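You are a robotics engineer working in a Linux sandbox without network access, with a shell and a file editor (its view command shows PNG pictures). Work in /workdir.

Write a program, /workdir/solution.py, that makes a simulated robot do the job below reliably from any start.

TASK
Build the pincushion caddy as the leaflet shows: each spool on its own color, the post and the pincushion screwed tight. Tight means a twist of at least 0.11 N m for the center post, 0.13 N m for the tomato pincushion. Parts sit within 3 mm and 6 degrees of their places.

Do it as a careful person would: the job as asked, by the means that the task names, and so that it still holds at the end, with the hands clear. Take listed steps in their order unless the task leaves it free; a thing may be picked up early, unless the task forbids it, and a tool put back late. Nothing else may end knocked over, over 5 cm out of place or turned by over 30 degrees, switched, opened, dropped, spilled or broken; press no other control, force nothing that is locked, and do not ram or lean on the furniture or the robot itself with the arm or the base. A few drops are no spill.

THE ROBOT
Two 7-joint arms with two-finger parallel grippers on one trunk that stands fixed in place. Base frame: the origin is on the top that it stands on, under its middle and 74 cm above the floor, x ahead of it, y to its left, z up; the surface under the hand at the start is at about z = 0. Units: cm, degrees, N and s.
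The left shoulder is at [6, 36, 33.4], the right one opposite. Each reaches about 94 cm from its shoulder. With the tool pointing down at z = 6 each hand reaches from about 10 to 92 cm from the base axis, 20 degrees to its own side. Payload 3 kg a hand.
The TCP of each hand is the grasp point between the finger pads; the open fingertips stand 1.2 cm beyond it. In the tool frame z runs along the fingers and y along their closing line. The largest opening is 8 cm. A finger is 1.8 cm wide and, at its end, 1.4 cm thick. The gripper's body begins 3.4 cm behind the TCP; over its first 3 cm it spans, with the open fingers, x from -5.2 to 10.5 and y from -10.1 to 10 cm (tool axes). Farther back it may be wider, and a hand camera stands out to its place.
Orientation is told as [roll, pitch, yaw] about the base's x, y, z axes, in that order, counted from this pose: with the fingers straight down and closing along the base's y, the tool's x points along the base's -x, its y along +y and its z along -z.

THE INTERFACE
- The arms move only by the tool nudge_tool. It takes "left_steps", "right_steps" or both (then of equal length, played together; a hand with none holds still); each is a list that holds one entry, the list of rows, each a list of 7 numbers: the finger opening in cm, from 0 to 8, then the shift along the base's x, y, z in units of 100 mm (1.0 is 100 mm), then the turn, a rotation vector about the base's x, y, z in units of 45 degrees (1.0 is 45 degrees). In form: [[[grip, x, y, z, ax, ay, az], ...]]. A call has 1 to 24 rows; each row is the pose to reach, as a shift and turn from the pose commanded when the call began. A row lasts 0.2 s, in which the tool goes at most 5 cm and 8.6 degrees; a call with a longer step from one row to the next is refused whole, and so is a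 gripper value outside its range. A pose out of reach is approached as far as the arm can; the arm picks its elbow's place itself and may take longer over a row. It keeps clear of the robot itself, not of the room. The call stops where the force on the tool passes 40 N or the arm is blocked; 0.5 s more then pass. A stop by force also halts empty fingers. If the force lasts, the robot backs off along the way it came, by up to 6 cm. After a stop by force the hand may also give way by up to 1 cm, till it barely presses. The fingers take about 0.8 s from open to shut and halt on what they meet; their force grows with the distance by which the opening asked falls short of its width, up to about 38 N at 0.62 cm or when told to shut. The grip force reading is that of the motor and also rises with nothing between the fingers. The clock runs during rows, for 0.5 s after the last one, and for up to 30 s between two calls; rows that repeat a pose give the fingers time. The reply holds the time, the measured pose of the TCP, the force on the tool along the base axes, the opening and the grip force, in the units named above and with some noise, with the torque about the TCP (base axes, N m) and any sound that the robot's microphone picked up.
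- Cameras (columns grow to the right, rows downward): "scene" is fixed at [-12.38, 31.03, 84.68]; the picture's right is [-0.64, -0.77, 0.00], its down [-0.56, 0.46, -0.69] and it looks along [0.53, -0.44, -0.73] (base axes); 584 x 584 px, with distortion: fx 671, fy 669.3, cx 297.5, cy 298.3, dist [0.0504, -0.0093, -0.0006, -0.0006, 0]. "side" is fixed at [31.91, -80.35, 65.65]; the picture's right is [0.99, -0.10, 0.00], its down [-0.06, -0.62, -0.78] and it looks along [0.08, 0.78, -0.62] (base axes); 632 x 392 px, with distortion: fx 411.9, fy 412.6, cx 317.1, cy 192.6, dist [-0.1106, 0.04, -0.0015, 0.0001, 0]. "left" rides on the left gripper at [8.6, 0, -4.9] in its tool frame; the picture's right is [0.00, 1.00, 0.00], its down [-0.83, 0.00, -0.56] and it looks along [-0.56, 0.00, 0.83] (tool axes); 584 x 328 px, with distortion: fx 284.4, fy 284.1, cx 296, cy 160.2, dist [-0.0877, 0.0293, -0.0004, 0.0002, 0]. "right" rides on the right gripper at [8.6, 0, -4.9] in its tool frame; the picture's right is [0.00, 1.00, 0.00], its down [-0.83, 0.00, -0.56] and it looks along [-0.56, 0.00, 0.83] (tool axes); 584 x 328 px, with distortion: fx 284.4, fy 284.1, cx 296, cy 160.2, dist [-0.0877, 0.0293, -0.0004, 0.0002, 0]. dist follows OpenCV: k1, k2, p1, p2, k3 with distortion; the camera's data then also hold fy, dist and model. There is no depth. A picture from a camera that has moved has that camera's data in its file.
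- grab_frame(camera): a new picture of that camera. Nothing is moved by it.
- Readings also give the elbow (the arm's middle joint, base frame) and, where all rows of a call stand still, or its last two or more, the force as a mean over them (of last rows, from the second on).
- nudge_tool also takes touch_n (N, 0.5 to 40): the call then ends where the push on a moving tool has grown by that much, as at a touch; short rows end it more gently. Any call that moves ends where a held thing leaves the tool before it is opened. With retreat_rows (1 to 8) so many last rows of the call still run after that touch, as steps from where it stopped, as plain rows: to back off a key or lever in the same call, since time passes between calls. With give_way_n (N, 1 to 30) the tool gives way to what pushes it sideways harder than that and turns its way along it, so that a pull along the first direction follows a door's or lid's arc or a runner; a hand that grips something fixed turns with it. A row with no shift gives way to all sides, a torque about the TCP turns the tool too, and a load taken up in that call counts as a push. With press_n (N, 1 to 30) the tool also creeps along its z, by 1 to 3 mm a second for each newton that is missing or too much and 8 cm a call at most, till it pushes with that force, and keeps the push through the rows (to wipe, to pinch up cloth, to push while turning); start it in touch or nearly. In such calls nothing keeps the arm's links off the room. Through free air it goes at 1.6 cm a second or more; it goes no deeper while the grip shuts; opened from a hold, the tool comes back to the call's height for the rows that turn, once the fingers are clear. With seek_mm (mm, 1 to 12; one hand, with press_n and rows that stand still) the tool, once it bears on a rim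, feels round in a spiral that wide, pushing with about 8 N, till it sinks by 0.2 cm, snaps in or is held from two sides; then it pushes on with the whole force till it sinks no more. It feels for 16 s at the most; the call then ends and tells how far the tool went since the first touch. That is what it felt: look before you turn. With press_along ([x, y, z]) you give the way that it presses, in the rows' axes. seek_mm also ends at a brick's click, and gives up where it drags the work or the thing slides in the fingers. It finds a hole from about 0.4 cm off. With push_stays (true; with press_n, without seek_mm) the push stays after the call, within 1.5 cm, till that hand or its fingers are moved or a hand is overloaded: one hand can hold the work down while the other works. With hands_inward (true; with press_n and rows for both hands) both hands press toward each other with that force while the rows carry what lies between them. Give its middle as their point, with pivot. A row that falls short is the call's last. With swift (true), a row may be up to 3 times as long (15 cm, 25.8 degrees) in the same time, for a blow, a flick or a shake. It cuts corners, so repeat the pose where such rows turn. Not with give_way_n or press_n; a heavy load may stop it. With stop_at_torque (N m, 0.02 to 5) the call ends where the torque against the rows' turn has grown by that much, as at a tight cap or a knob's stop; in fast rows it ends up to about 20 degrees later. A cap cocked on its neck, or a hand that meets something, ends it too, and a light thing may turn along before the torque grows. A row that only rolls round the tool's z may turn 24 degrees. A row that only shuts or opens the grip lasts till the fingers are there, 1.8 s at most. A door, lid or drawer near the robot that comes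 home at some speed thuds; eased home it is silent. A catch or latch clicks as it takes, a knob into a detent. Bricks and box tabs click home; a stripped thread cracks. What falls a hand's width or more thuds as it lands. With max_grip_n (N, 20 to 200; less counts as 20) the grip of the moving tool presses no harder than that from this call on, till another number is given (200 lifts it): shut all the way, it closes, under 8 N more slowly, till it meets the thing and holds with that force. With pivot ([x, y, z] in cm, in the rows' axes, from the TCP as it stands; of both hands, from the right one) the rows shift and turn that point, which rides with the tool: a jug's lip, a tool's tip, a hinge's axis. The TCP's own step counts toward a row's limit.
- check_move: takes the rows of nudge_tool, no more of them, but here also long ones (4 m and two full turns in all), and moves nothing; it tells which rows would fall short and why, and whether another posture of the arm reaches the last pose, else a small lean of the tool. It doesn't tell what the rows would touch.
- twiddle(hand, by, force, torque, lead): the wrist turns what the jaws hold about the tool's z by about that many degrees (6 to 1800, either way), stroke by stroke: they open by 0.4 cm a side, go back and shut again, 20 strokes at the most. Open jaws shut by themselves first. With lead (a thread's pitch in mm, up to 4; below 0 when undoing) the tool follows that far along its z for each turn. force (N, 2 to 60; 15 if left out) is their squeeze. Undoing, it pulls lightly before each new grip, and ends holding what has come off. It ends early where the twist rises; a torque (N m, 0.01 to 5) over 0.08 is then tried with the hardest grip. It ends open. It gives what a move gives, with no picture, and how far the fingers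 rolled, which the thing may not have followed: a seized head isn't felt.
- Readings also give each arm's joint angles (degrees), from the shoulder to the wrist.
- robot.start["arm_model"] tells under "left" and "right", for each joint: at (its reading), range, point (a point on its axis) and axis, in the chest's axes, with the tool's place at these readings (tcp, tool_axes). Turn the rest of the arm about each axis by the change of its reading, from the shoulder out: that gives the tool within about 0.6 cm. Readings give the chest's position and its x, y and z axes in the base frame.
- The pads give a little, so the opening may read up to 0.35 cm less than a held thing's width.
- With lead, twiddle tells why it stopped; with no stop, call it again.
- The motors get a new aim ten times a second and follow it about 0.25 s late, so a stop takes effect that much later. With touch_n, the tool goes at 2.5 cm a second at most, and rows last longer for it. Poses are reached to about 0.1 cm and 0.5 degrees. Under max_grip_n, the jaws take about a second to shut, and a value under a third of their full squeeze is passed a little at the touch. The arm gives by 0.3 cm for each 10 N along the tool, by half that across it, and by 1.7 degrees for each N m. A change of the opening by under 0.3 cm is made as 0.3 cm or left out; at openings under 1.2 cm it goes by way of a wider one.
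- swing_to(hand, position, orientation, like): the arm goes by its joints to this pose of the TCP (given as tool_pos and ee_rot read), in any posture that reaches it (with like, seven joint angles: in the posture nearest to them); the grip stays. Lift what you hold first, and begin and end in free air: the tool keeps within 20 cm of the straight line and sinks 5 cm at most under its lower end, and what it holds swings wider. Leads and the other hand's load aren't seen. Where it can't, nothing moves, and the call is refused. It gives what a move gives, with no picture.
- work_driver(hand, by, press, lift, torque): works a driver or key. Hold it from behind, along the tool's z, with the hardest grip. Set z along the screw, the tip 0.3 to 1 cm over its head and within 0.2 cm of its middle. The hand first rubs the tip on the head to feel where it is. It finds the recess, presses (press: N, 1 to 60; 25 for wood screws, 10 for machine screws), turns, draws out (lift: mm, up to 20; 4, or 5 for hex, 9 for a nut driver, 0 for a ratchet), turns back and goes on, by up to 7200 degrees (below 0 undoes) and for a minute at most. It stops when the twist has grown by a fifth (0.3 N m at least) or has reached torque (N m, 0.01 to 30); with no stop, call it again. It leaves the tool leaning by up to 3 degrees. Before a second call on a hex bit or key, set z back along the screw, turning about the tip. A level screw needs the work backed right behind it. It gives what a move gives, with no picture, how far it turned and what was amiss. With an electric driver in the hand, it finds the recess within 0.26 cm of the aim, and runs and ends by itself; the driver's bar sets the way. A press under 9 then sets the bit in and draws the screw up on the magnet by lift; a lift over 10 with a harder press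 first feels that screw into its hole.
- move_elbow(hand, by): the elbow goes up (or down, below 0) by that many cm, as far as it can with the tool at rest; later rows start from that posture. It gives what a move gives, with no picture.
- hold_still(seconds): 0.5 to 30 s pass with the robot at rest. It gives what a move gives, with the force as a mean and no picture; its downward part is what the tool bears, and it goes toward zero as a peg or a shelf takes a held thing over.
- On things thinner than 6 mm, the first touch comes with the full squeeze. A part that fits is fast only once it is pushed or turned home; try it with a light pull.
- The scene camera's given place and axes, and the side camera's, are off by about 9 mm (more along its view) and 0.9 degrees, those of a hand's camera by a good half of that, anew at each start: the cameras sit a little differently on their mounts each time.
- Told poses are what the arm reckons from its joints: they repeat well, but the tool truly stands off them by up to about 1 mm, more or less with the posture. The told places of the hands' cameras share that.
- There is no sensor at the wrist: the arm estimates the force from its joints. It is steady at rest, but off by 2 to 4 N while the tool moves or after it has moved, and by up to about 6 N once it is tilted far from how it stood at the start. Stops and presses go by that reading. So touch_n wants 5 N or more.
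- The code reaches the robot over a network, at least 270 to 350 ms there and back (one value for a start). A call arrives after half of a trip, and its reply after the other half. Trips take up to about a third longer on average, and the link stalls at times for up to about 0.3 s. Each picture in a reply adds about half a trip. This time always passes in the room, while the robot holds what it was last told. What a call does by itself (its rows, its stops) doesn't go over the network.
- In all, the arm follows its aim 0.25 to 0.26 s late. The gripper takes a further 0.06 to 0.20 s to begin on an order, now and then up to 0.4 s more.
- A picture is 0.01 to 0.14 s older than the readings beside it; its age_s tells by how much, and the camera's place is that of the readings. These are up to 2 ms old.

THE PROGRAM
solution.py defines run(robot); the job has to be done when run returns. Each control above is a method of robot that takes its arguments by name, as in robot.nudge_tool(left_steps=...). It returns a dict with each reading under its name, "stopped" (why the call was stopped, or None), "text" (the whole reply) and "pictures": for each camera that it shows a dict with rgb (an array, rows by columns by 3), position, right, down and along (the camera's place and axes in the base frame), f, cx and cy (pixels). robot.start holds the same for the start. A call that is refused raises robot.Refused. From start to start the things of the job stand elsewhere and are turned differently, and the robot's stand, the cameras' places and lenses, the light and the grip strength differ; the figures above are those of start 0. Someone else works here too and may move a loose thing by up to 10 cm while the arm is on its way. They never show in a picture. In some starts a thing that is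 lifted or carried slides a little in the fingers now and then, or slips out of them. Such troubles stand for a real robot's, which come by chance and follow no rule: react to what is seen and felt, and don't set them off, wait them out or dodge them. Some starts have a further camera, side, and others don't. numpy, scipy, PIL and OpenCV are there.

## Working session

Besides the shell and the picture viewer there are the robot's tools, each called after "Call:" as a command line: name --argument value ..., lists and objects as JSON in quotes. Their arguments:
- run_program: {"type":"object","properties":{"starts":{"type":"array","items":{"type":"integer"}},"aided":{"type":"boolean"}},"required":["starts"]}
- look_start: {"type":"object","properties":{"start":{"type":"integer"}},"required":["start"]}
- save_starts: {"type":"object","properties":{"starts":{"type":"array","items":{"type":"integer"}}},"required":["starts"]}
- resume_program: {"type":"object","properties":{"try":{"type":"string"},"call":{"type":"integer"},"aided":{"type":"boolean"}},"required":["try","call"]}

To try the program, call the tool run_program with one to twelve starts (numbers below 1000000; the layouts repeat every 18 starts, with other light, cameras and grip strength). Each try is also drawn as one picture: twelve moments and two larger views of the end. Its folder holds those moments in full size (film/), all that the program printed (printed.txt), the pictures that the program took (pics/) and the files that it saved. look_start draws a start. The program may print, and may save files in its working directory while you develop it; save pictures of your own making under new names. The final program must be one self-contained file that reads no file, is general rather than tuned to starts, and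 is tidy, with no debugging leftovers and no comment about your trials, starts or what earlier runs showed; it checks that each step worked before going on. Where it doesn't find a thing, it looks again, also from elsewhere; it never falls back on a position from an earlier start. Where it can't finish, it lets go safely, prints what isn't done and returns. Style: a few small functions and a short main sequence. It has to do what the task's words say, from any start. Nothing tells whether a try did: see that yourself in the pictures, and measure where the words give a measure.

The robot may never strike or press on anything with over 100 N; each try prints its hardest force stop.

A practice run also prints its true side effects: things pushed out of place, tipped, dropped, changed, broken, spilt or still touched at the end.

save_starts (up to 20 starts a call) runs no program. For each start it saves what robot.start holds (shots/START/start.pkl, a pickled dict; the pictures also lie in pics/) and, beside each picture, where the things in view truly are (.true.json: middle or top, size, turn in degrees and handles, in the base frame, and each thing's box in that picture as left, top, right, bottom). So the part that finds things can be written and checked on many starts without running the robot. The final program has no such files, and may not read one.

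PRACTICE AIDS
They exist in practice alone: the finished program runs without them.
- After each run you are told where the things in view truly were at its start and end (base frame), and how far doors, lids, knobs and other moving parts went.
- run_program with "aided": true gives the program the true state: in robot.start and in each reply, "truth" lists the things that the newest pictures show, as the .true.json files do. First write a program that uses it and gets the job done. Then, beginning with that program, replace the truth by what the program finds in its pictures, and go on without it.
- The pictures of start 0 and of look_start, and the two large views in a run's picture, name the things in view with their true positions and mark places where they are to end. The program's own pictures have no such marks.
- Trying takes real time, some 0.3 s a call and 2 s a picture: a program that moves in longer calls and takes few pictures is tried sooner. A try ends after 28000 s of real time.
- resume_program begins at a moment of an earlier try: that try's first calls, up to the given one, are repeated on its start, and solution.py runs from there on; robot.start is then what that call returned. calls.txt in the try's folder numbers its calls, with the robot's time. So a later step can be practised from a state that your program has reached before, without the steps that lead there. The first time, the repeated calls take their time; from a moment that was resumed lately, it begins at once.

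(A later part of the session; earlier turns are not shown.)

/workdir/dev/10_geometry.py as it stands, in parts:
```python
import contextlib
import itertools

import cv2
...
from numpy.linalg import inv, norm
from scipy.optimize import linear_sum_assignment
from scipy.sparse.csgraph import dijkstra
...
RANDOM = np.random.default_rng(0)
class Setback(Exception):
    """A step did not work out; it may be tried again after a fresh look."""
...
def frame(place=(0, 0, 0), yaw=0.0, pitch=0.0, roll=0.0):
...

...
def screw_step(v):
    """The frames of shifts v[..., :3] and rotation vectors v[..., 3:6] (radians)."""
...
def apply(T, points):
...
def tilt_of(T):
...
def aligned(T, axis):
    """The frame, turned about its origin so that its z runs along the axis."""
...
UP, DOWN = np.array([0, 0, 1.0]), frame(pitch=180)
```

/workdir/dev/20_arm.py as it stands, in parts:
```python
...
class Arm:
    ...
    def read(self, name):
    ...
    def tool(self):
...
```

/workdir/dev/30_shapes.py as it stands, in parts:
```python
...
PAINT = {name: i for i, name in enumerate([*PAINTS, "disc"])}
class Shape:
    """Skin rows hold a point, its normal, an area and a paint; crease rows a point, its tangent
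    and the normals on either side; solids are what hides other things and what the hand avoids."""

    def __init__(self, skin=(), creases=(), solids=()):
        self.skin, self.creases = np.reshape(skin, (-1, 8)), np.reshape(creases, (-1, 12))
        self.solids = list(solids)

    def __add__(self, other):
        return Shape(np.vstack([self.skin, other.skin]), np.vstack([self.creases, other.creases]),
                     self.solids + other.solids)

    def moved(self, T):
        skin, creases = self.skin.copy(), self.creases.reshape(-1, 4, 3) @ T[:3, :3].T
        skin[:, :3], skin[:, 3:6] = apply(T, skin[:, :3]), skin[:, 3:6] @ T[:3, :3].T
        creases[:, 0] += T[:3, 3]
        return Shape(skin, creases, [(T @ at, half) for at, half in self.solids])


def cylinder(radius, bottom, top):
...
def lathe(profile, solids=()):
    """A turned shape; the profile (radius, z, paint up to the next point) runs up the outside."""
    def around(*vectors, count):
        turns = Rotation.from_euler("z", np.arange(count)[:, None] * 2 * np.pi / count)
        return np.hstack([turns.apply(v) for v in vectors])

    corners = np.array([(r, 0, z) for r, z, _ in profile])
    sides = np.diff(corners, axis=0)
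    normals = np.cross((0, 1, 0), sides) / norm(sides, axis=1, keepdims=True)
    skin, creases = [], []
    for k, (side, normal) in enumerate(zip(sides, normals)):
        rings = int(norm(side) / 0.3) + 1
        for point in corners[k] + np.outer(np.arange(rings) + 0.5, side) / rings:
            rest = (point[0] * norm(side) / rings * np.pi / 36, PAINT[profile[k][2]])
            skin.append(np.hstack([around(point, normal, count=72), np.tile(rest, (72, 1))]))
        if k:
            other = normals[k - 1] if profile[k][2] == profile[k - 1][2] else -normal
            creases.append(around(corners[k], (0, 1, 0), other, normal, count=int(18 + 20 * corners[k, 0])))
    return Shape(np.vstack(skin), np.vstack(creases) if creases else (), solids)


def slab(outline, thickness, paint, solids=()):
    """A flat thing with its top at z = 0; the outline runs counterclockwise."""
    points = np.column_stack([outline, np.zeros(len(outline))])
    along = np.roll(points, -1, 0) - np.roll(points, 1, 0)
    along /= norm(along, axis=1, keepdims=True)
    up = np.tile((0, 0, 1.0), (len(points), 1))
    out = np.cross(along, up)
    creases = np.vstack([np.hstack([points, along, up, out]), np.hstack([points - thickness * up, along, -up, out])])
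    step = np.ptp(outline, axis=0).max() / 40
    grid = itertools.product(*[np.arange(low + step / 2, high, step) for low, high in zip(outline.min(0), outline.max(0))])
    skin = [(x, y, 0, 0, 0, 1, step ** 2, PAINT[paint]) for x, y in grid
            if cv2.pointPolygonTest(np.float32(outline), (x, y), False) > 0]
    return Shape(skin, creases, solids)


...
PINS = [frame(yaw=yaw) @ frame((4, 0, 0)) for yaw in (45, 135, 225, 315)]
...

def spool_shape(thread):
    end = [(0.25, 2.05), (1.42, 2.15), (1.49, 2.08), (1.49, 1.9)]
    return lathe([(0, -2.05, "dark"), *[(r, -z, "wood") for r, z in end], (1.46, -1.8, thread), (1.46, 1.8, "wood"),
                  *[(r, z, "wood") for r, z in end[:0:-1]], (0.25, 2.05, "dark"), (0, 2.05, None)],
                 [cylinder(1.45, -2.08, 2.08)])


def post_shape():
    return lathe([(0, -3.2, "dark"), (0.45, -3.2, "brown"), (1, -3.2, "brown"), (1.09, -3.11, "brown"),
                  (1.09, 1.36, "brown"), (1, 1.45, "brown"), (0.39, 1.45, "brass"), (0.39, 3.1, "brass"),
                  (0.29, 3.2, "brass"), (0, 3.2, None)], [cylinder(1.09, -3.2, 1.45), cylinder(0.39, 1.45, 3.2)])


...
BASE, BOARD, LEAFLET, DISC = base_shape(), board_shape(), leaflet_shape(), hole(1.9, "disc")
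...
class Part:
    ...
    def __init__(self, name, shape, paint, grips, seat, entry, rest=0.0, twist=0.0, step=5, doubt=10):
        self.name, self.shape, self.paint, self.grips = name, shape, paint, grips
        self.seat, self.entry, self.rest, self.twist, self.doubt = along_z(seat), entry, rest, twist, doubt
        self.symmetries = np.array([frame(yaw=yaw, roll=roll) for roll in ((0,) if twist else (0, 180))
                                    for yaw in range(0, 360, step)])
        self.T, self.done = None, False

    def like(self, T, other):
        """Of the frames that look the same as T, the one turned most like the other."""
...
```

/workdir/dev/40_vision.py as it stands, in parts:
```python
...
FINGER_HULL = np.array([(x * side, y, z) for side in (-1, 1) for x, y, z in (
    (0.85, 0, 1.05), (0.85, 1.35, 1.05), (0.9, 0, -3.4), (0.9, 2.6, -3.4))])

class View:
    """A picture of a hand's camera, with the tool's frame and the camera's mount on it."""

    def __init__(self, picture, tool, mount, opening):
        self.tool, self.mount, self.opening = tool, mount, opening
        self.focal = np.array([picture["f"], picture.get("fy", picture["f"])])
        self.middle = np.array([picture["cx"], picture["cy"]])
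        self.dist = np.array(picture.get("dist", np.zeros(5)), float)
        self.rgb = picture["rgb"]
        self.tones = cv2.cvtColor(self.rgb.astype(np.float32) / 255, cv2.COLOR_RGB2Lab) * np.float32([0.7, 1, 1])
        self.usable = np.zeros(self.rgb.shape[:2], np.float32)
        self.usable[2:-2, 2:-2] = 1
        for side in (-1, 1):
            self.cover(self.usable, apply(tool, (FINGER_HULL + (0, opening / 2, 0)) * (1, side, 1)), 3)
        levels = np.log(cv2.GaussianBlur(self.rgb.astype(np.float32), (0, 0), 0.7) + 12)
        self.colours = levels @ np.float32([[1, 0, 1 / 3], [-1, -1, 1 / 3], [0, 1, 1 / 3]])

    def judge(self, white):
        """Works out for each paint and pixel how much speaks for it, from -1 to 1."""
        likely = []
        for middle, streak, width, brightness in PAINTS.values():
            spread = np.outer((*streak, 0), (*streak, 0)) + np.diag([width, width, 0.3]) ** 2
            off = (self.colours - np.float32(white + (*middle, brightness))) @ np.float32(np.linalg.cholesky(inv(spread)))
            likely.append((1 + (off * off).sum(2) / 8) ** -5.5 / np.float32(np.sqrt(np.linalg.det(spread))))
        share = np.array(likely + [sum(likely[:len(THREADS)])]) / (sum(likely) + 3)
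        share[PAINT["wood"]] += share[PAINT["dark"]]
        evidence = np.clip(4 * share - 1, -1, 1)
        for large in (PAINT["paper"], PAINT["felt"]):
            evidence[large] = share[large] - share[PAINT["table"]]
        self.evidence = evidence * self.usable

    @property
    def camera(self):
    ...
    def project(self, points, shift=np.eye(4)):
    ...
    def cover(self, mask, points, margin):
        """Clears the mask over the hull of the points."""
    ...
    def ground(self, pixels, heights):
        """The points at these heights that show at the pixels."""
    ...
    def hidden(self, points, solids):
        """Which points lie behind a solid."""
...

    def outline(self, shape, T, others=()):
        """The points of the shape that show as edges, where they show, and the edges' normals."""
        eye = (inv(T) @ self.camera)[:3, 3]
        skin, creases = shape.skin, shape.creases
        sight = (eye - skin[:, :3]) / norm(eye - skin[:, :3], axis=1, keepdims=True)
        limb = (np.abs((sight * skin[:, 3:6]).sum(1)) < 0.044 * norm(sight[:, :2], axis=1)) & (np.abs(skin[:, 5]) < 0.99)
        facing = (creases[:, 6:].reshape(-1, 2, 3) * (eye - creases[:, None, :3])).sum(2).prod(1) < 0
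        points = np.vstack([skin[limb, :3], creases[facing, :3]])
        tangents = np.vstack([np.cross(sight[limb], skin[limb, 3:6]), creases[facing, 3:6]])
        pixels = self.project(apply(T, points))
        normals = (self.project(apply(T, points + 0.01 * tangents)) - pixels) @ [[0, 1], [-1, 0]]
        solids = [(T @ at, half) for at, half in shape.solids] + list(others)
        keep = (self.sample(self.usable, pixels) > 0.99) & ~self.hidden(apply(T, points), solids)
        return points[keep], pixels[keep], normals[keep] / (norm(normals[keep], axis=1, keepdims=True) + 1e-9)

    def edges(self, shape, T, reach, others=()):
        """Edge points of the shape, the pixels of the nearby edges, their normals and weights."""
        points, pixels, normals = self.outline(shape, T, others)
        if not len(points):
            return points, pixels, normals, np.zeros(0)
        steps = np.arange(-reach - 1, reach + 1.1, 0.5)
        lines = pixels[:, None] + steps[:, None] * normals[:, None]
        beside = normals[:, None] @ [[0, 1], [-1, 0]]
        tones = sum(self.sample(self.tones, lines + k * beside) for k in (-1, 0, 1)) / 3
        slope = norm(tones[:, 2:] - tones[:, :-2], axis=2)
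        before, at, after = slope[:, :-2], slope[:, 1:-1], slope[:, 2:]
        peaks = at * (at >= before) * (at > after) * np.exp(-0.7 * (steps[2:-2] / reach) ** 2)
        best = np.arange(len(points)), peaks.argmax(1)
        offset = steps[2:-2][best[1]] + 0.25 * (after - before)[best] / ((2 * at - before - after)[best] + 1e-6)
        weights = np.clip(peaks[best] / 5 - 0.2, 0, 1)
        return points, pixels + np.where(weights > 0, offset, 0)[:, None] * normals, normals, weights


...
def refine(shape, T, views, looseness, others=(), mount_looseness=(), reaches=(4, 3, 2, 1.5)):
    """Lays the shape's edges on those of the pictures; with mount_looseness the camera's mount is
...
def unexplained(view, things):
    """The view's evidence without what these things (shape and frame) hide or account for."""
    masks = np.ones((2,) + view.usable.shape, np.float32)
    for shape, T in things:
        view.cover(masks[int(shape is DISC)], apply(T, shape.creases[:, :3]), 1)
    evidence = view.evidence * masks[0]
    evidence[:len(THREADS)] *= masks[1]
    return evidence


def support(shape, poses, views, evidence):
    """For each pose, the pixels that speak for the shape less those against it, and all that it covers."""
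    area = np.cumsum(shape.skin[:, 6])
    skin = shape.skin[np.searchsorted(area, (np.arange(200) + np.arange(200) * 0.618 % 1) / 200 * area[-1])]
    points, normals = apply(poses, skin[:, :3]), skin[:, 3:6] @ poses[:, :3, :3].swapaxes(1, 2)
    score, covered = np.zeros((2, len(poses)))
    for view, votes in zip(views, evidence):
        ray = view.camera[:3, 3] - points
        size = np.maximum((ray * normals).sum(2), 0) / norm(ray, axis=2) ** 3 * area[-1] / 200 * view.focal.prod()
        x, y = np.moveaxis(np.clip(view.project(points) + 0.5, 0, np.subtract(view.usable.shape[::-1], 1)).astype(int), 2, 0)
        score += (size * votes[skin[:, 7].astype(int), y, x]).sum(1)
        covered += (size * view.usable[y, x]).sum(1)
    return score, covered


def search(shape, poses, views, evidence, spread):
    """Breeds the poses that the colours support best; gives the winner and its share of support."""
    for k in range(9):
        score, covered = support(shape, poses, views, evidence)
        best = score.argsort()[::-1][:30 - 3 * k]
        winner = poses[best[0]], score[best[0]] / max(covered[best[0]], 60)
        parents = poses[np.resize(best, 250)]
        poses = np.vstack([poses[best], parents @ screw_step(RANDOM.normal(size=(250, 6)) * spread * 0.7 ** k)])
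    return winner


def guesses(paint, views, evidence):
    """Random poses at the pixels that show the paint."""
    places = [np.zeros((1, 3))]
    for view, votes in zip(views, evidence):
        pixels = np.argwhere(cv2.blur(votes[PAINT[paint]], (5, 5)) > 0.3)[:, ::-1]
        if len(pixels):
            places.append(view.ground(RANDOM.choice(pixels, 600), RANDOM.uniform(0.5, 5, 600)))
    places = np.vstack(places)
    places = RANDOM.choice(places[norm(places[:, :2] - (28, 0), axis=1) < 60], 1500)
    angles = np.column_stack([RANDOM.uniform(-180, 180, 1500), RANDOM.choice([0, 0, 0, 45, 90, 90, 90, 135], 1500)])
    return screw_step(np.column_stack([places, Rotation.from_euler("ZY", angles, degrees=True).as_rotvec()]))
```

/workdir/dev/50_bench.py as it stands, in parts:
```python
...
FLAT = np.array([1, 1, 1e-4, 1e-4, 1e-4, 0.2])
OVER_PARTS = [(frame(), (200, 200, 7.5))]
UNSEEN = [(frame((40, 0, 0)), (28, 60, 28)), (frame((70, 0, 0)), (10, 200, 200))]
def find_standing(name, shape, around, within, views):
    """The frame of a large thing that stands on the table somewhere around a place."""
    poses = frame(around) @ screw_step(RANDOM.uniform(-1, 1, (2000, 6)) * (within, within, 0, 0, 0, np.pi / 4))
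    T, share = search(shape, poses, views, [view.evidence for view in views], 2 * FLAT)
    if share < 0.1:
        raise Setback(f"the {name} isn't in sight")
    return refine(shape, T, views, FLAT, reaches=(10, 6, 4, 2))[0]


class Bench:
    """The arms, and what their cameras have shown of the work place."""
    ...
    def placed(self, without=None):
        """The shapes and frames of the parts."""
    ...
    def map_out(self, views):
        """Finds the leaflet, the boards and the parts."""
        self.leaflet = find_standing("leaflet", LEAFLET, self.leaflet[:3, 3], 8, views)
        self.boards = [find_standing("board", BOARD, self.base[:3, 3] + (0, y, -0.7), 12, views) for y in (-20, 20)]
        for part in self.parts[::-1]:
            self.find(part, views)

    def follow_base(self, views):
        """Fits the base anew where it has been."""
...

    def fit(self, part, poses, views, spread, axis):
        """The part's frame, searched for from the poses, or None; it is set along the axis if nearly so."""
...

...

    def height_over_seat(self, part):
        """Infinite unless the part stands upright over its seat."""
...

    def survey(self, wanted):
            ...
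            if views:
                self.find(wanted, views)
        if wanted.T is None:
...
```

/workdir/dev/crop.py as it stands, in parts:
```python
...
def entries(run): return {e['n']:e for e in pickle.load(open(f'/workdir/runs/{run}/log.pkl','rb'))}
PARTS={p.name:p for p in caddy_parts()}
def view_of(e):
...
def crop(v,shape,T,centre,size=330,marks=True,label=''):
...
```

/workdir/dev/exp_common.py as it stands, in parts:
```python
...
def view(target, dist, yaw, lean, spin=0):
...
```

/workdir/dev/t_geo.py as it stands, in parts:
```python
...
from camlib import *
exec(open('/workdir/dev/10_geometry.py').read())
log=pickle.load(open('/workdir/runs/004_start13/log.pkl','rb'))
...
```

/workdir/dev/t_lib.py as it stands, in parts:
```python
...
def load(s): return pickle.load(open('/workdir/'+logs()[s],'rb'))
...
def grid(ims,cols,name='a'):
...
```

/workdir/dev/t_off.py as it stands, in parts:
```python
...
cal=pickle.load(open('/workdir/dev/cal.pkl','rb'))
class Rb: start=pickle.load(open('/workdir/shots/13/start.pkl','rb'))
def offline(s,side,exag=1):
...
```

View /workdir/view/a.png

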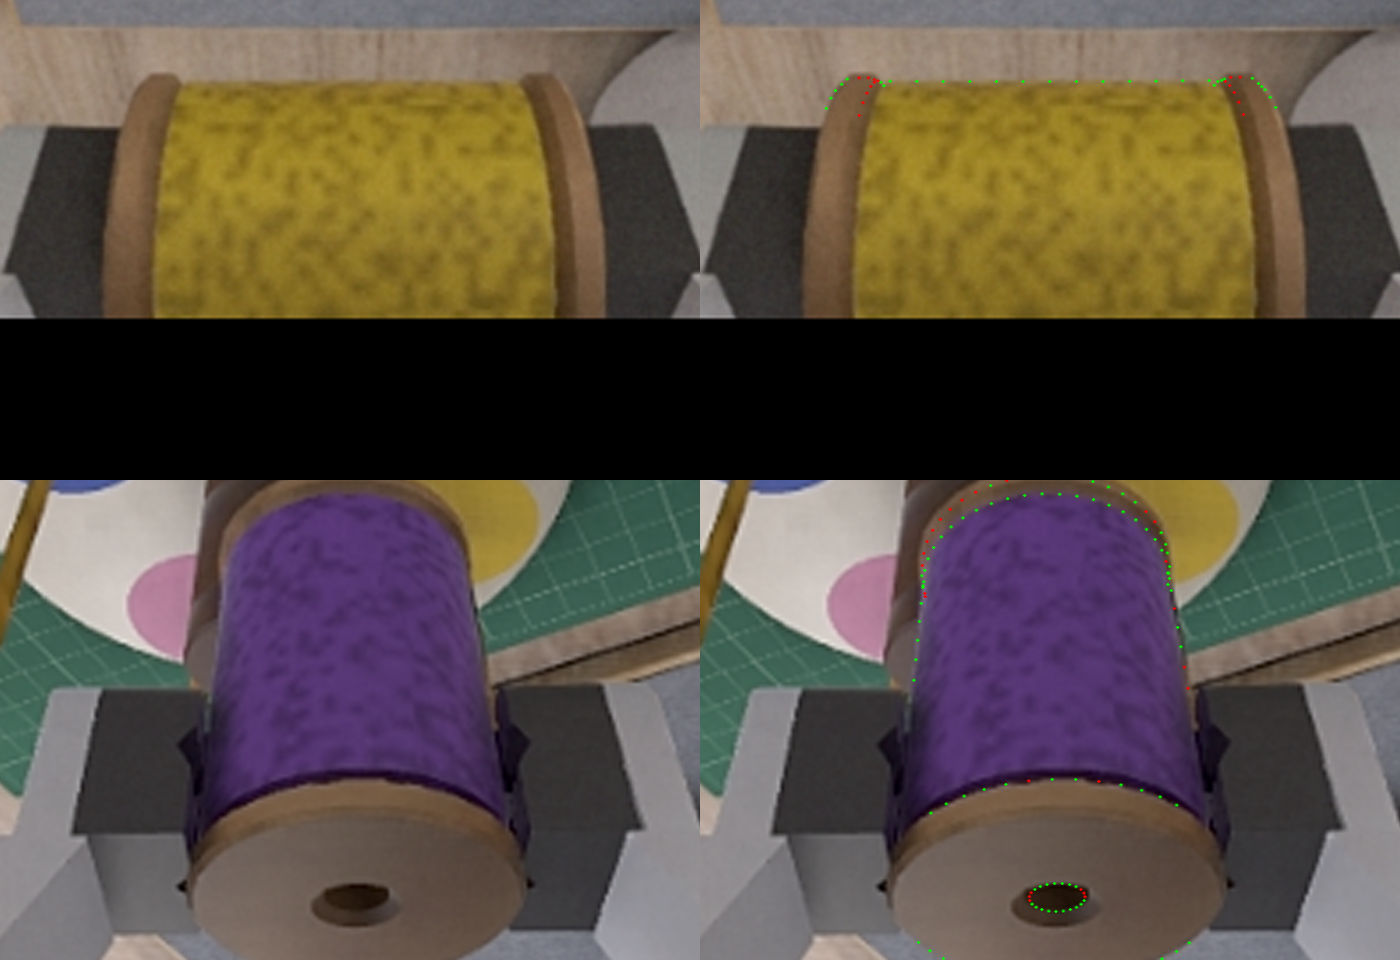

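```bash
cd /workdir; python3 - <<'EOF'
p='dev/30_shapes.py'; s=open(p).read()
s=s.replace('''    """Skin rows hold a point, its normal, an area and a paint; crease rows a point, its tangent
    and the normals on either side; solids are what hides other things and what the hand avoids."""''',
'''    """Skin rows hold a point, its normal, an area and a paint. Crease rows hold a point, its step
    along the crease and two normals: it shows as an edge where only the first faces the eye.
    Solids are what hides other things and what the hand avoids."""''')
old=s[s.index('    skin, creases = [], []\n'):s.index('def slab(')]
new='''    facets = Rotation.from_euler("z", [[-5], [5]], degrees=True)
    skin, creases = [], []
    for k, (side, normal) in enumerate(zip(sides, normals)):
        rings = int(norm(side) / 0.3) + 1
        for point in corners[k] + np.outer(np.arange(rings) + 0.5, side) / rings:
            rest = (point[0] * norm(side) / rings * np.pi / 18, PAINT[profile[k][2]])
            skin.append(np.hstack([around(point, normal, count=36), np.tile(rest, (36, 1))]))
            if side[2]:
                creases += [around(point, side / rings, *pair, count=36) for pair in itertools.permutations(facets.apply(normal))]
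        if k:
            pairs, count = list(itertools.permutations(normals[k - 1:k + 1])), int(12 + 20 * corners[k, 0])
            if profile[k][2] != profile[k - 1][2]:
                pairs.append((normals[k - 1] + normal, -normals[k - 1] - normal))
            creases += [around(corners[k], (0, 2 * np.pi * corners[k, 0] / count, 0), *pair, count=count) for pair in pairs]
    return Shape(np.vstack(skin), np.vstack(creases), solids)


'''
s=s.replace(old,new)
old=s[s.index('    along = np.roll(points, -1, 0)'):s.index('    step = np.ptp(outline')]
new='''    along = (np.roll(points, -1, 0) - np.roll(points, 1, 0)) / 2
    up = np.tile(UP, (len(points), 1))
    out = np.cross(along, up)
    creases = [np.hstack([rim, along, *pair]) for rim, face in ((points, up), (points - thickness * up, -up))
               for pair in itertools.permutations((face, out))]
'''
s=s.replace(old,new)
old=s[s.index('def spool_shape'):s.index('def post_shape')]
new='''def spool_shape(thread):
    end = [(0.25, 2.03), (0.37, 2.15), (1.42, 2.15), (1.5, 2.07), (1.5, 1.87)]
    return lathe([(0, -2.03, "dark"), *[(r, -z, "wood") for r, z in end], (1.43, -1.72, thread), (1.43, 1.72, "wood"),
                  *[(r, z, "wood") for r, z in end[:0:-1]], (0.25, 2.03, "dark"), (0, 2.03, None)],
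                 [cylinder(1.44, -2.06, 2.06)])


'''
s=s.replace(old,new)
open(p,'w').write(s)

p='dev/40_vision.py'; s=open(p).read()
old=s[s.index('        self.usable = np.zeros'):s.index('        levels = np.log')]
new='''        self.usable = np.zeros(self.rgb.shape[:2], np.float32)
        self.usable[2:-2, 2:-2] = 1
        self.inside = self.usable.copy()
        for side in (-1, 1):
            self.cover(self.usable, apply(tool, (FINGER_HULL + (0, opening / 2, 0)) * (1, side, 1)), 3)
        slope = (cv2.Scharr(self.tones, -1, 1, 0) + 1j * cv2.Scharr(self.tones, -1, 0, 1)) / 32
        grain = -(slope ** 2).sum(2) / ((np.abs(slope) ** 2).sum(2) + GK ** 2)
        self.grain = grain + GW * gaussian_filter(grain, GS)
'''
s=s.replace(old,new)
s=s.replace("        self.evidence = evidence * self.usable\n","        self.evidence = evidence\n")
old=s[s.index('    def outline('):s.index('    def edges(')]
new='''    def outline(self, shape, poses):
        """For each point that shows as an edge: its pose's number, the point, its pixel and its step in pixels."""
        eyes, (points, _, first, second) = (inv(poses) @ self.camera)[:, :3, 3], shape.creases.reshape(-1, 4, 3).swapaxes(0, 1)
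        which, rows = np.nonzero((eyes @ first.T > (points * first).sum(1)) & (eyes @ second.T < (points * second).sum(1)))
        ends = apply(poses[which], points[rows, None] + [[0], [1]] * shape.creases[rows, None, 3:6])
        pixels = self.project(ends)
        return which, points[rows], pixels[:, 0], pixels[:, 1] - pixels[:, 0]

    def index(self, pixels):
        x, y = np.moveaxis(np.clip(pixels + 0.5, 0, np.subtract(self.usable.shape[::-1], 1)).astype(int), -1, 0)
        return y, x

'''
s=s.replace(old,new)
old=s[s.index('        points, pixels, normals = self.outline(shape, T, others)'):s.index('        if not len(points):')]
new='''        _, points, pixels, along = self.outline(shape, T[None])
        solids = [(T @ at, half) for at, half in shape.solids] + list(others)
        keep = (self.usable[self.index(pixels)] > 0) & ~self.hidden(apply(T, points), solids) & (norm(along, axis=1) > 0.2)
        points, pixels, normals = points[keep], pixels[keep], along[keep] @ [[0, 1], [-1, 0]]
        normals /= norm(normals, axis=1, keepdims=True)
'''
s=s.replace(old,new)
s=s.replace("    masks = np.ones((2,) + view.usable.shape, np.float32)\n","    masks = np.array([view.usable] * 2)\n")
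old=s[s.index('        x, y = np.moveaxis(np.clip(view.project(points)'):s.index('def search(')]
new='''        y, x = view.index(view.project(points))
        score += (size * votes[skin[:, 7].astype(int), y, x]).sum(1)
        covered += (size * view.usable[y, x]).sum(1)
        which, _, pixels, along = view.outline(shape, poses)
        along, at = along @ (1, -1j), view.index(pixels)
        met = (view.grain[at] * along ** 2).real / (np.abs(along) + 1e-6) * view.usable[at]
        score += np.bincount(which, met, len(poses)) * GL * view.focal[0] / norm(ray.mean(1), axis=1)
    return score, covered


'''
s=s.replace(old,new)
s=s.replace("class View:","GK, GW, GS, GL = 4, 1, 2.5, 0.25\n\n\nclass View:")
open(p,'w').write(s)
p='dev/10_geometry.py'; s=open(p).read()
s=s.replace("import contextlib\n","import contextlib\nimport copy\n").replace("from scipy.optimize","from scipy.ndimage import gaussian_filter\nfrom scipy.optimize")
open(p,'w').write(s)
p='dev/50_bench.py'; s=open(p).read()
s=s.replace("[view.evidence for view in views], 2 * FLAT","[unexplained(view, []) for view in views], 2 * FLAT")
open(p,'w').write(s)
EOF
cat > dev/t_fit.py <<'EOF'
import sys; sys.path.insert(0,'/workdir/dev')
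from crop import *
import copy
def local(e, v, spread_find=np.array([0.4,0.4,0.4,0.15,0.15,0.15])):
    part=PARTS[e['part']]; prior=e['before']
    things=[(DISC,e['base']@pin) for pin in PINS]
    if e['held']:
        v=copy.copy(v); v.usable=v.inside
        c=np.abs(v.tool[:3,1]@prior[:3,:3]); spread=np.r_[0.5*(1-c)+0.02,0.2*c+0.005]
    else: spread=spread_find
    T,share=search(part.shape,prior[None],[v],[unexplained(v,things)],spread)
    R,fit=refine(part.shape,T,[v],np.minimum(spread,0.3))
    return T,share,R,fit,v
if __name__=='__main__':
    E=entries(sys.argv[1]); t0=time.time(); errs=[]
    for n,e in E.items():
        if not e['truth'] or e['before'] is None: continue
        c=np.array(e['truth']['centre'])
        if norm(e['before'][:3,3]-c)>2: continue
        T,share,R,fit,v=local(e,view_of(e)); tt=e['truth']['tilt']
        te=lambda T: min(abs(tilt_of(T)-tt),abs(180-tilt_of(T)-tt))
        errs.append((norm(T[:3,3]-c),te(T),norm(R[:3,3]-c),te(R),norm(e['T'][:3,3]-c),share,fit))
        if errs[-1][2]>0.25 or te(R)>4: print(n,e['part'],'held' if e['held'] else '',f"prior {norm(e['before'][:3,3]-c):.2f} coarse {errs[-1][0]:.2f}/{te(T):.0f} fine {(R[:3,3]-c)@v.tool[:3,:3]}/{te(R):.0f} old {errs[-1][4]:.2f} share {share:.2f} fit {fit:.2f}")
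    print(len(errs),np.percentile(errs,[5,50,90,100],axis=0),time.time()-t0)
EOF
python3 dev/t_fit.py 021_start3
```

```text
Traceback (most recent call last):
  File "/workdir/dev/t_fit.py", line 2, in <module>
    from crop import *
  File "/workdir/dev/crop.py", line 4, in <module>
    from t_lib import *
  File "/workdir/dev/t_lib.py", line 4, in <module>
    for f in ('10_geometry','30_shapes','40_vision'): exec(open(f'/workdir/dev/{f}.py').read())
                                                      ~~~~^^^^^^^^^^^^^^^^^^^^^^^^^^^^^^^^^^^^^
  File "<string>", line 157, in <module>
  File "<string>", line 102, in base_shape
  File "<string>", line 67, in lathe
ValueError: need at least one array to concatenate
```

```bash
cd /workdir; sed -i 's/    skin, creases = \[\], \[\]/    skin, creases = [], [np.zeros((0, 12))]/' dev/30_shapes.py; python3 dev/t_fit.py 021_start3
```

```text
42 purple spool held prior 0.10 coarse 0.29/6 fine [-0.04 -0.07 -0.33]/7 old 0.88 share 1.42 fit 0.55
43 purple spool held prior 0.84 coarse 0.24/6 fine [-0.04  0.   -0.21]/6 old 1.27 share 1.47 fit 0.71
44 purple spool  prior 1.75 coarse 1.03/2 fine [ 0.55  0.02 -0.82]/1 old 0.38 share 1.38 fit 0.75
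52 purple spool  prior 0.09 coarse 0.74/1 fine [ 0.2   0.01 -0.34]/0 old 0.93 share 1.18 fit 0.85
53 purple spool  prior 0.93 coarse 0.56/5 fine [ 0.28  0.11 -0.27]/5 old 0.60 share 1.58 fit 0.67
71 yellow spool held prior 0.62 coarse 0.74/0 fine [ 0.72  0.16 -0.55]/0 old 0.70 share 1.02 fit 0.52
133 yellow spool held prior 0.45 coarse 0.71/21 fine [ 0.36 -0.    0.67]/23 old 0.63 share 1.31 fit 0.39
76 [[ 0.04  0.2   0.03  0.04  0.04  0.98  0.58]
 [ 0.18  1.1   0.09  0.42  0.13  1.4   0.83]
 [ 0.46  4.06  0.2   2.06  0.79  1.51  0.93]
 [ 1.03 20.62  0.99 22.55  5.65  1.6   0.97]] 62.6295645236969
```

```bash
cd /workdir; cat > dev/t_x.py <<'EOF'
import sys; sys.path.insert(0,'/workdir/dev')
from t_fit import *
E=entries(sys.argv[1]); ims=[]
for n in map(int,sys.argv[2:]):
    e=E[n]; T,share,R,fit,v=local(e,view_of(e)); sh=PARTS[e['part']].shape; c=np.array(e['truth']['centre'])
    G=e['before'].copy(); G[:3,3]=c
    if e['truth']['tilt']<3: G=aligned(G,UP*np.sign(G[2,2]))
    G2,f2=refine(sh,G,[v],np.array([.1,.1,.1,.02,.02,.02]))
    ev=[unexplained(v,[(DISC,e['base']@pin) for pin in PINS])]
    print(n,support(sh,np.array([T,R,G,G2]),[v],ev),fit,f2,(G2[:3,3]-c)@v.tool[:3,:3])
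    ims+=[crop(v,sh,X,c,label=f'{n} {l}') for X,l in ((T,'coarse'),(R,'fine'),(G2,'truth'))]
    rgb=v.rgb; v.rgb=np.uint8(127*(1+np.dstack([ev[0][PAINT['wood']],ev[0][PAINT[PARTS[e['part']].paint]],ev[0][PAINT['dark']]]))); ims.append(crop(v,sh,R,c,marks=False))
grid(ims,4)
EOF
python3 dev/t_x.py 021_start3 42 52 71 133
```

```text
42 (array([9466.37, 8804.71, 7671.28, 8153.09]), array([6852.93, 6933.86, 6606.18, 6620.6 ])) 0.5810886166003683 0.6568858938702082 [-0.02 -0.02 -0.05]
52 (array([3187.42, 2931.7 , 3043.71, 3061.69]), array([2685.4 , 2685.52, 2505.03, 2516.68])) 0.8242205343734056 0.8218662458743955 [ 0.06  0.01 -0.05]
71 (array([12880.39, 12596.38, 15099.53, 15674.29]), array([12533.94, 12057.7 , 11015.47, 11090.07])) 0.5159772478421728 0.899827579723851 [ 0.04 -0.02 -0.  ]
133 (array([8363.51, 7746.35, 5344.34, 6445.1 ]), array([6378.8 , 6473.82, 5173.98, 6080.08])) 0.4137285072224804 0.1758956844556384 [0.04 0.   0.11]
```

View /workdir/view/a.png

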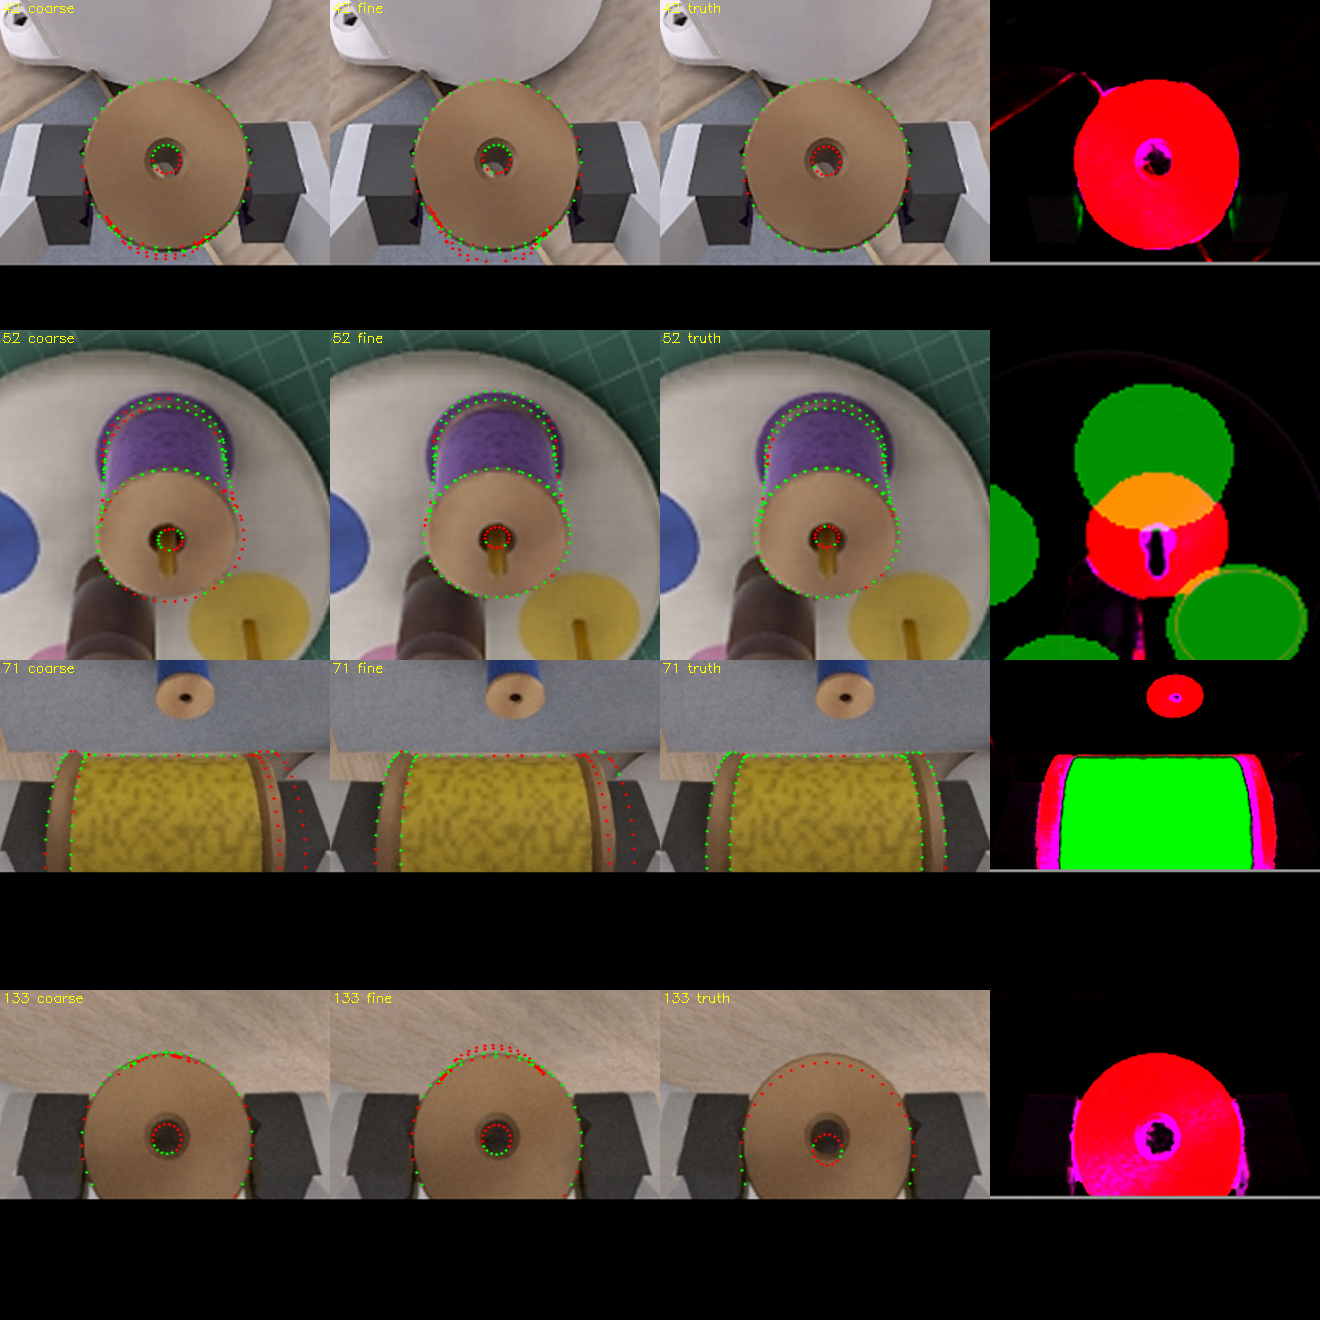

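```bash
cd /workdir; python3 - <<'EOF'
p='dev/40_vision.py'; s=open(p).read()
old=s[s.index('def support('):s.index('def guesses(')]
new='''def support(shape, poses, views, evidence):
    """For each pose: the pixels that speak for its colours less those against, and all that it covers."""
    area = np.cumsum(shape.skin[:, 6])
    skin = shape.skin[np.searchsorted(area, (np.arange(200) + RANDOM.random(200)) / 200 * area[-1])]
    points, normals = apply(poses, skin[:, :3]), skin[:, 3:6] @ poses[:, :3, :3].swapaxes(1, 2)
    score, covered = np.zeros((2, len(poses)))
    for view, votes in zip(views, evidence):
        ray = view.camera[:3, 3] - points
        size = np.maximum((ray * normals).sum(2), 0) / norm(ray, axis=2) ** 3 * area[-1] / 200 * view.focal.prod()
        y, x = view.index(view.project(points))
        score += (size * votes[skin[:, 7].astype(int), y, x]).sum(1)
        covered += (size * view.usable[y, x]).sum(1)
    return score, covered


def edge_support(shape, poses, view):
    """For each pose, how well the picture's grain runs along its outline, as pixels of a narrow band."""
    which, _, pixels, along = view.outline(shape, poses)
    along, at = along @ (1, -1j), view.index(pixels)
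    met = (view.grain[at] * along ** 2).real / (np.abs(along) + 1e-6) * view.usable[at]
    return np.bincount(which, met, len(poses)) * GL * view.focal[0] / norm((poses - view.camera)[:, :3, 3], axis=1)


def search(shape, poses, views, evidence, spread):
    """Breeds the poses that the colours, and later the edges too, support best; gives the winner."""
    for k in range(10):
        score = support(shape, poses, views, evidence)[0]
        if k > 1:
            score += sum(edge_support(shape, poses, view) for view in views)
        best = poses[score.argsort()[::-1][:30 - 3 * k]]
        steps = screw_step(RANDOM.normal(size=(150, 6)) * spread * 0.75 ** k)
        poses = np.vstack([best, np.resize(best, (150, 4, 4)) @ steps])
    return best[0]


def colour_share(shape, T, views, evidence):
    score, covered = support(shape, T[None], views, evidence)
    return score[0] / max(covered[0], 60)


'''
s=s.replace(old,new); open(p,'w').write(s)

p='dev/50_bench.py'; s=open(p).read()
old=s[s.index('    T, share = search(shape, poses, views, [unexpl'):s.index('        raise Setback(f"the {name} isn')]
new='''    evidence = [unexplained(view, []) for view in views]
    T = search(shape, poses, views, evidence, 2 * FLAT)
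    if colour_share(shape, T, views, evidence) < 0.1:
'''
s=s.replace(old,new)
old=s[s.index('    def fit(self'):s.index('    def height_over_seat')]
new='''    def fit(self, part, views, spread, anywhere=False):
        """The part's frame or None. It is refined from where the part was and, unless that suits the
        views very well, from where a search puts it."""
        things = [(LEAFLET, self.leaflet), *[(DISC, self.base @ pin) for pin in PINS], *self.placed(part)]
        evidence, others = [unexplained(view, things) for view in views], self.solids(part)
        best, least = None, 0.0
        for T in [None] if part.T is None else [part.T, None]:
            if T is None:
                starts = guesses(part, views, evidence, self.base @ part.seat) if anywhere else part.T[None]
                T = search(part.shape, starts, views, evidence, spread)
            T, fit = refine(part.shape, T, views, spread * part.freedom, others)
            share = colour_share(part.shape, T, views, evidence)
            if share > 0.2 and fit > 0.3 and fit + share / 2 > least:
                best, least = T, fit + share / 2 + 0.08
            if least > SURE:
                break
        return best

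    def find(self, part, views, anywhere=False):
        """Looks for a part that isn't held. One that stands is set upright, on its pin or stud if it is on."""
        T = self.fit(part, views, np.array([0.5, 0.5, 0.5, 0.25, 0.25, 0.25]) * (1 + anywhere / 2), anywhere)
        if T is not None:
            T = part.like(T, np.eye(4) if part.T is None else part.T)
            if abs(T[2, 2]) > np.cos(np.radians(part.doubt)):
                T = aligned(T, UP * np.sign(T[2, 2]))
                T = refine(part.shape, T, views, part.freedom * (0.5, 0.5, 0.5, 1e-4, 1e-4, 0.2), self.solids(part))[0]
        part.T = T
        if self.height_over_seat(part) < part.entry + 0.5:
            self.follow_base(views)
            part.T[:2, 3] = (self.base @ part.seat)[:2, 3]
            part.T = refine(part.shape, part.T, views, (1e-4, 1e-4, 0.5, 1e-4, 1e-4, 1e-4), self.solids(part))[0]

'''
s=s.replace(old,new)
s=s.replace("            self.find(part, views)\n\n    def follow_base","            self.find(part, views, True)\n\n    def follow_base")
s=s.replace("                self.find(part, views)\n        for x, y","                self.find(part, views, True)\n        for x, y").replace("self.find(wanted, views)","self.find(wanted, views, True)")
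s=s.replace("OVER_PARTS = [","SURE = 1.3\nOVER_PARTS = [")
open(p,'w').write(s)

p='dev/40_vision.py'; s=open(p).read()
old=s[s.index('def guesses('):]
new='''def guesses(part, views, evidence, seat):
    """The seat, and random poses at the pixels that show the part's paint."""
    places = [seat[None, :3, 3]]
    for view, votes in zip(views, evidence):
        pixels = np.argwhere(cv2.blur(votes[PAINT[part.paint]], (5, 5)) > 0.3)[:, ::-1]
        if len(pixels):
            places.append(view.ground(RANDOM.choice(pixels, 600), RANDOM.uniform(0.5, 5, 600)))
    places = np.vstack(places)
    places = RANDOM.choice(places[norm(places[:, :2] - seat[:2, 3], axis=1) < 60], 1500)
    angles = np.column_stack([RANDOM.uniform(-180, 180, 1500), RANDOM.choice([0, 0, 0, 45, 90, 90, 90, 135], 1500)])
    poses = screw_step(np.column_stack([places, Rotation.from_euler("ZY", angles, degrees=True).as_rotvec()]))
    return np.vstack([poses, [seat] * 10])
'''
s=s.replace(old,new); open(p,'w').write(s)

p='dev/30_shapes.py'; s=open(p).read()
s=s.replace("        self.T, self.done = None, False\n","        self.freedom = np.array([1, 1, 1, 1, 1, 1 if step == 90 else 1e-3])\n        self.T, self.done = None, False\n")
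open(p,'w').write(s)
EOF
cat > dev/t_fit.py <<'EOF'
import sys; sys.path.insert(0,'/workdir/dev')
import pickle,time
for f in ('10_geometry','20_arm','30_shapes','40_vision','50_bench','60_work'): exec(open(f'/workdir/dev/{f}.py').read())
from crop import entries, crop, grid
np.set_printoptions(suppress=True,precision=2,linewidth=190)
class Rb: start=pickle.load(open('/workdir/shots/13/start.pkl','rb'))
def view_of(e):
    v=View(e['pic'],e['tool'],e['mount'],e['opening']); v.judge(e['white']); return v
def bench_of(e):
    b=Bench(Rb); b.base=e['base']; b.leaflet=e.get('leaflet',frame((51,3,13.3)))
    for p,(T,done,seat) in zip(b.parts,e.get('parts',[])): p.T,p.done,p.seat=T,done,seat
    return b,[p for p in b.parts if p.name==e['part']][0]
def held_spread(v,T):
    c=np.abs(v.tool[:3,1]@T[:3,:3]); return np.r_[0.5*(1-c)+0.02,0.2*c+0.005]
def local(e,v,prior):
    b,part=bench_of(e); part.T=prior
    if e['held']:
        v=copy.copy(v); v.usable=v.inside
        return b.fit(part,[v],held_spread(v,prior))
    b.find(part,[v]); return part.T
if __name__=='__main__':
  t0=time.time(); errs=[]
  for run in sys.argv[2:]:
    for n,e in entries(run).items():
        if not e['truth'] or e['before'] is None: continue
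        c=np.array(e['truth']['centre']); tt=e['truth']['tilt']
        te=lambda T: min(abs(tilt_of(T)-tt),abs(180-tilt_of(T)-tt))
        G=min((e['T'],e['before']),key=lambda T: te(T)+10*norm(T[:3,3]-c)).copy()
        if norm(G[:3,3]-c)>1 or te(G)>5: continue
        G[:3,3]=c; v=view_of(e)
        sp=held_spread(v,G)*(1,1,1,.8,.8,.8) if e['held'] else np.array([.3,.3,.3,.1,.1,.1])
        prior=G@screw_step(RANDOM.normal(size=6)*sp*float(sys.argv[1]))
        try: R=local(e,v,prior)
        except Setback as x: print(n,x); continue
        if R is None: print(n,'NONE'); continue
        errs.append((norm(R[:3,3]-c),te(R)))
        if errs[-1][0]>0.25 or te(R)>4: print(n,e['part'],'held' if e['held'] else '',f"prior {norm(prior[:3,3]-c):.2f}/{te(prior):.0f} fine {(R[:3,3]-c)@v.tool[:3,:3]}/{te(R):.0f}")
  print(len(errs),np.percentile(errs,[50,90,100],axis=0).T,time.time()-t0)
EOF
export OMP_NUM_THREADS=1 OPENBLAS_NUM_THREADS=1; python3 dev/t_fit.py 0.2 021_start3 > /tmp/a & python3 dev/t_fit.py 1 021_start3; wait; cat /tmp/a
```

```text
42 purple spool held prior 0.52/4 fine [-0.04 -0.03 -0.34]/8
43 purple spool held prior 1.07/1 fine [-0.04 -0.03 -0.23]/7
44 purple spool  prior 0.27/10 fine [-0.23  0.    0.23]/0
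101 yellow spool  prior 0.59/2 fine [0.01 0.12 0.34]/9
74 [[0.07 0.17 0.36]
 [0.17 1.52 9.23]] 58.05489993095398
42 purple spool held prior 0.13/1 fine [-0.03 -0.02 -0.36]/8
43 purple spool held prior 0.13/0 fine [-0.04  0.   -0.21]/6
44 purple spool  prior 0.10/2 fine [-0.23  0.    0.22]/0
74 [[0.07 0.17 0.36]
 [0.08 1.31 8.13]] 49.135008335113525
```

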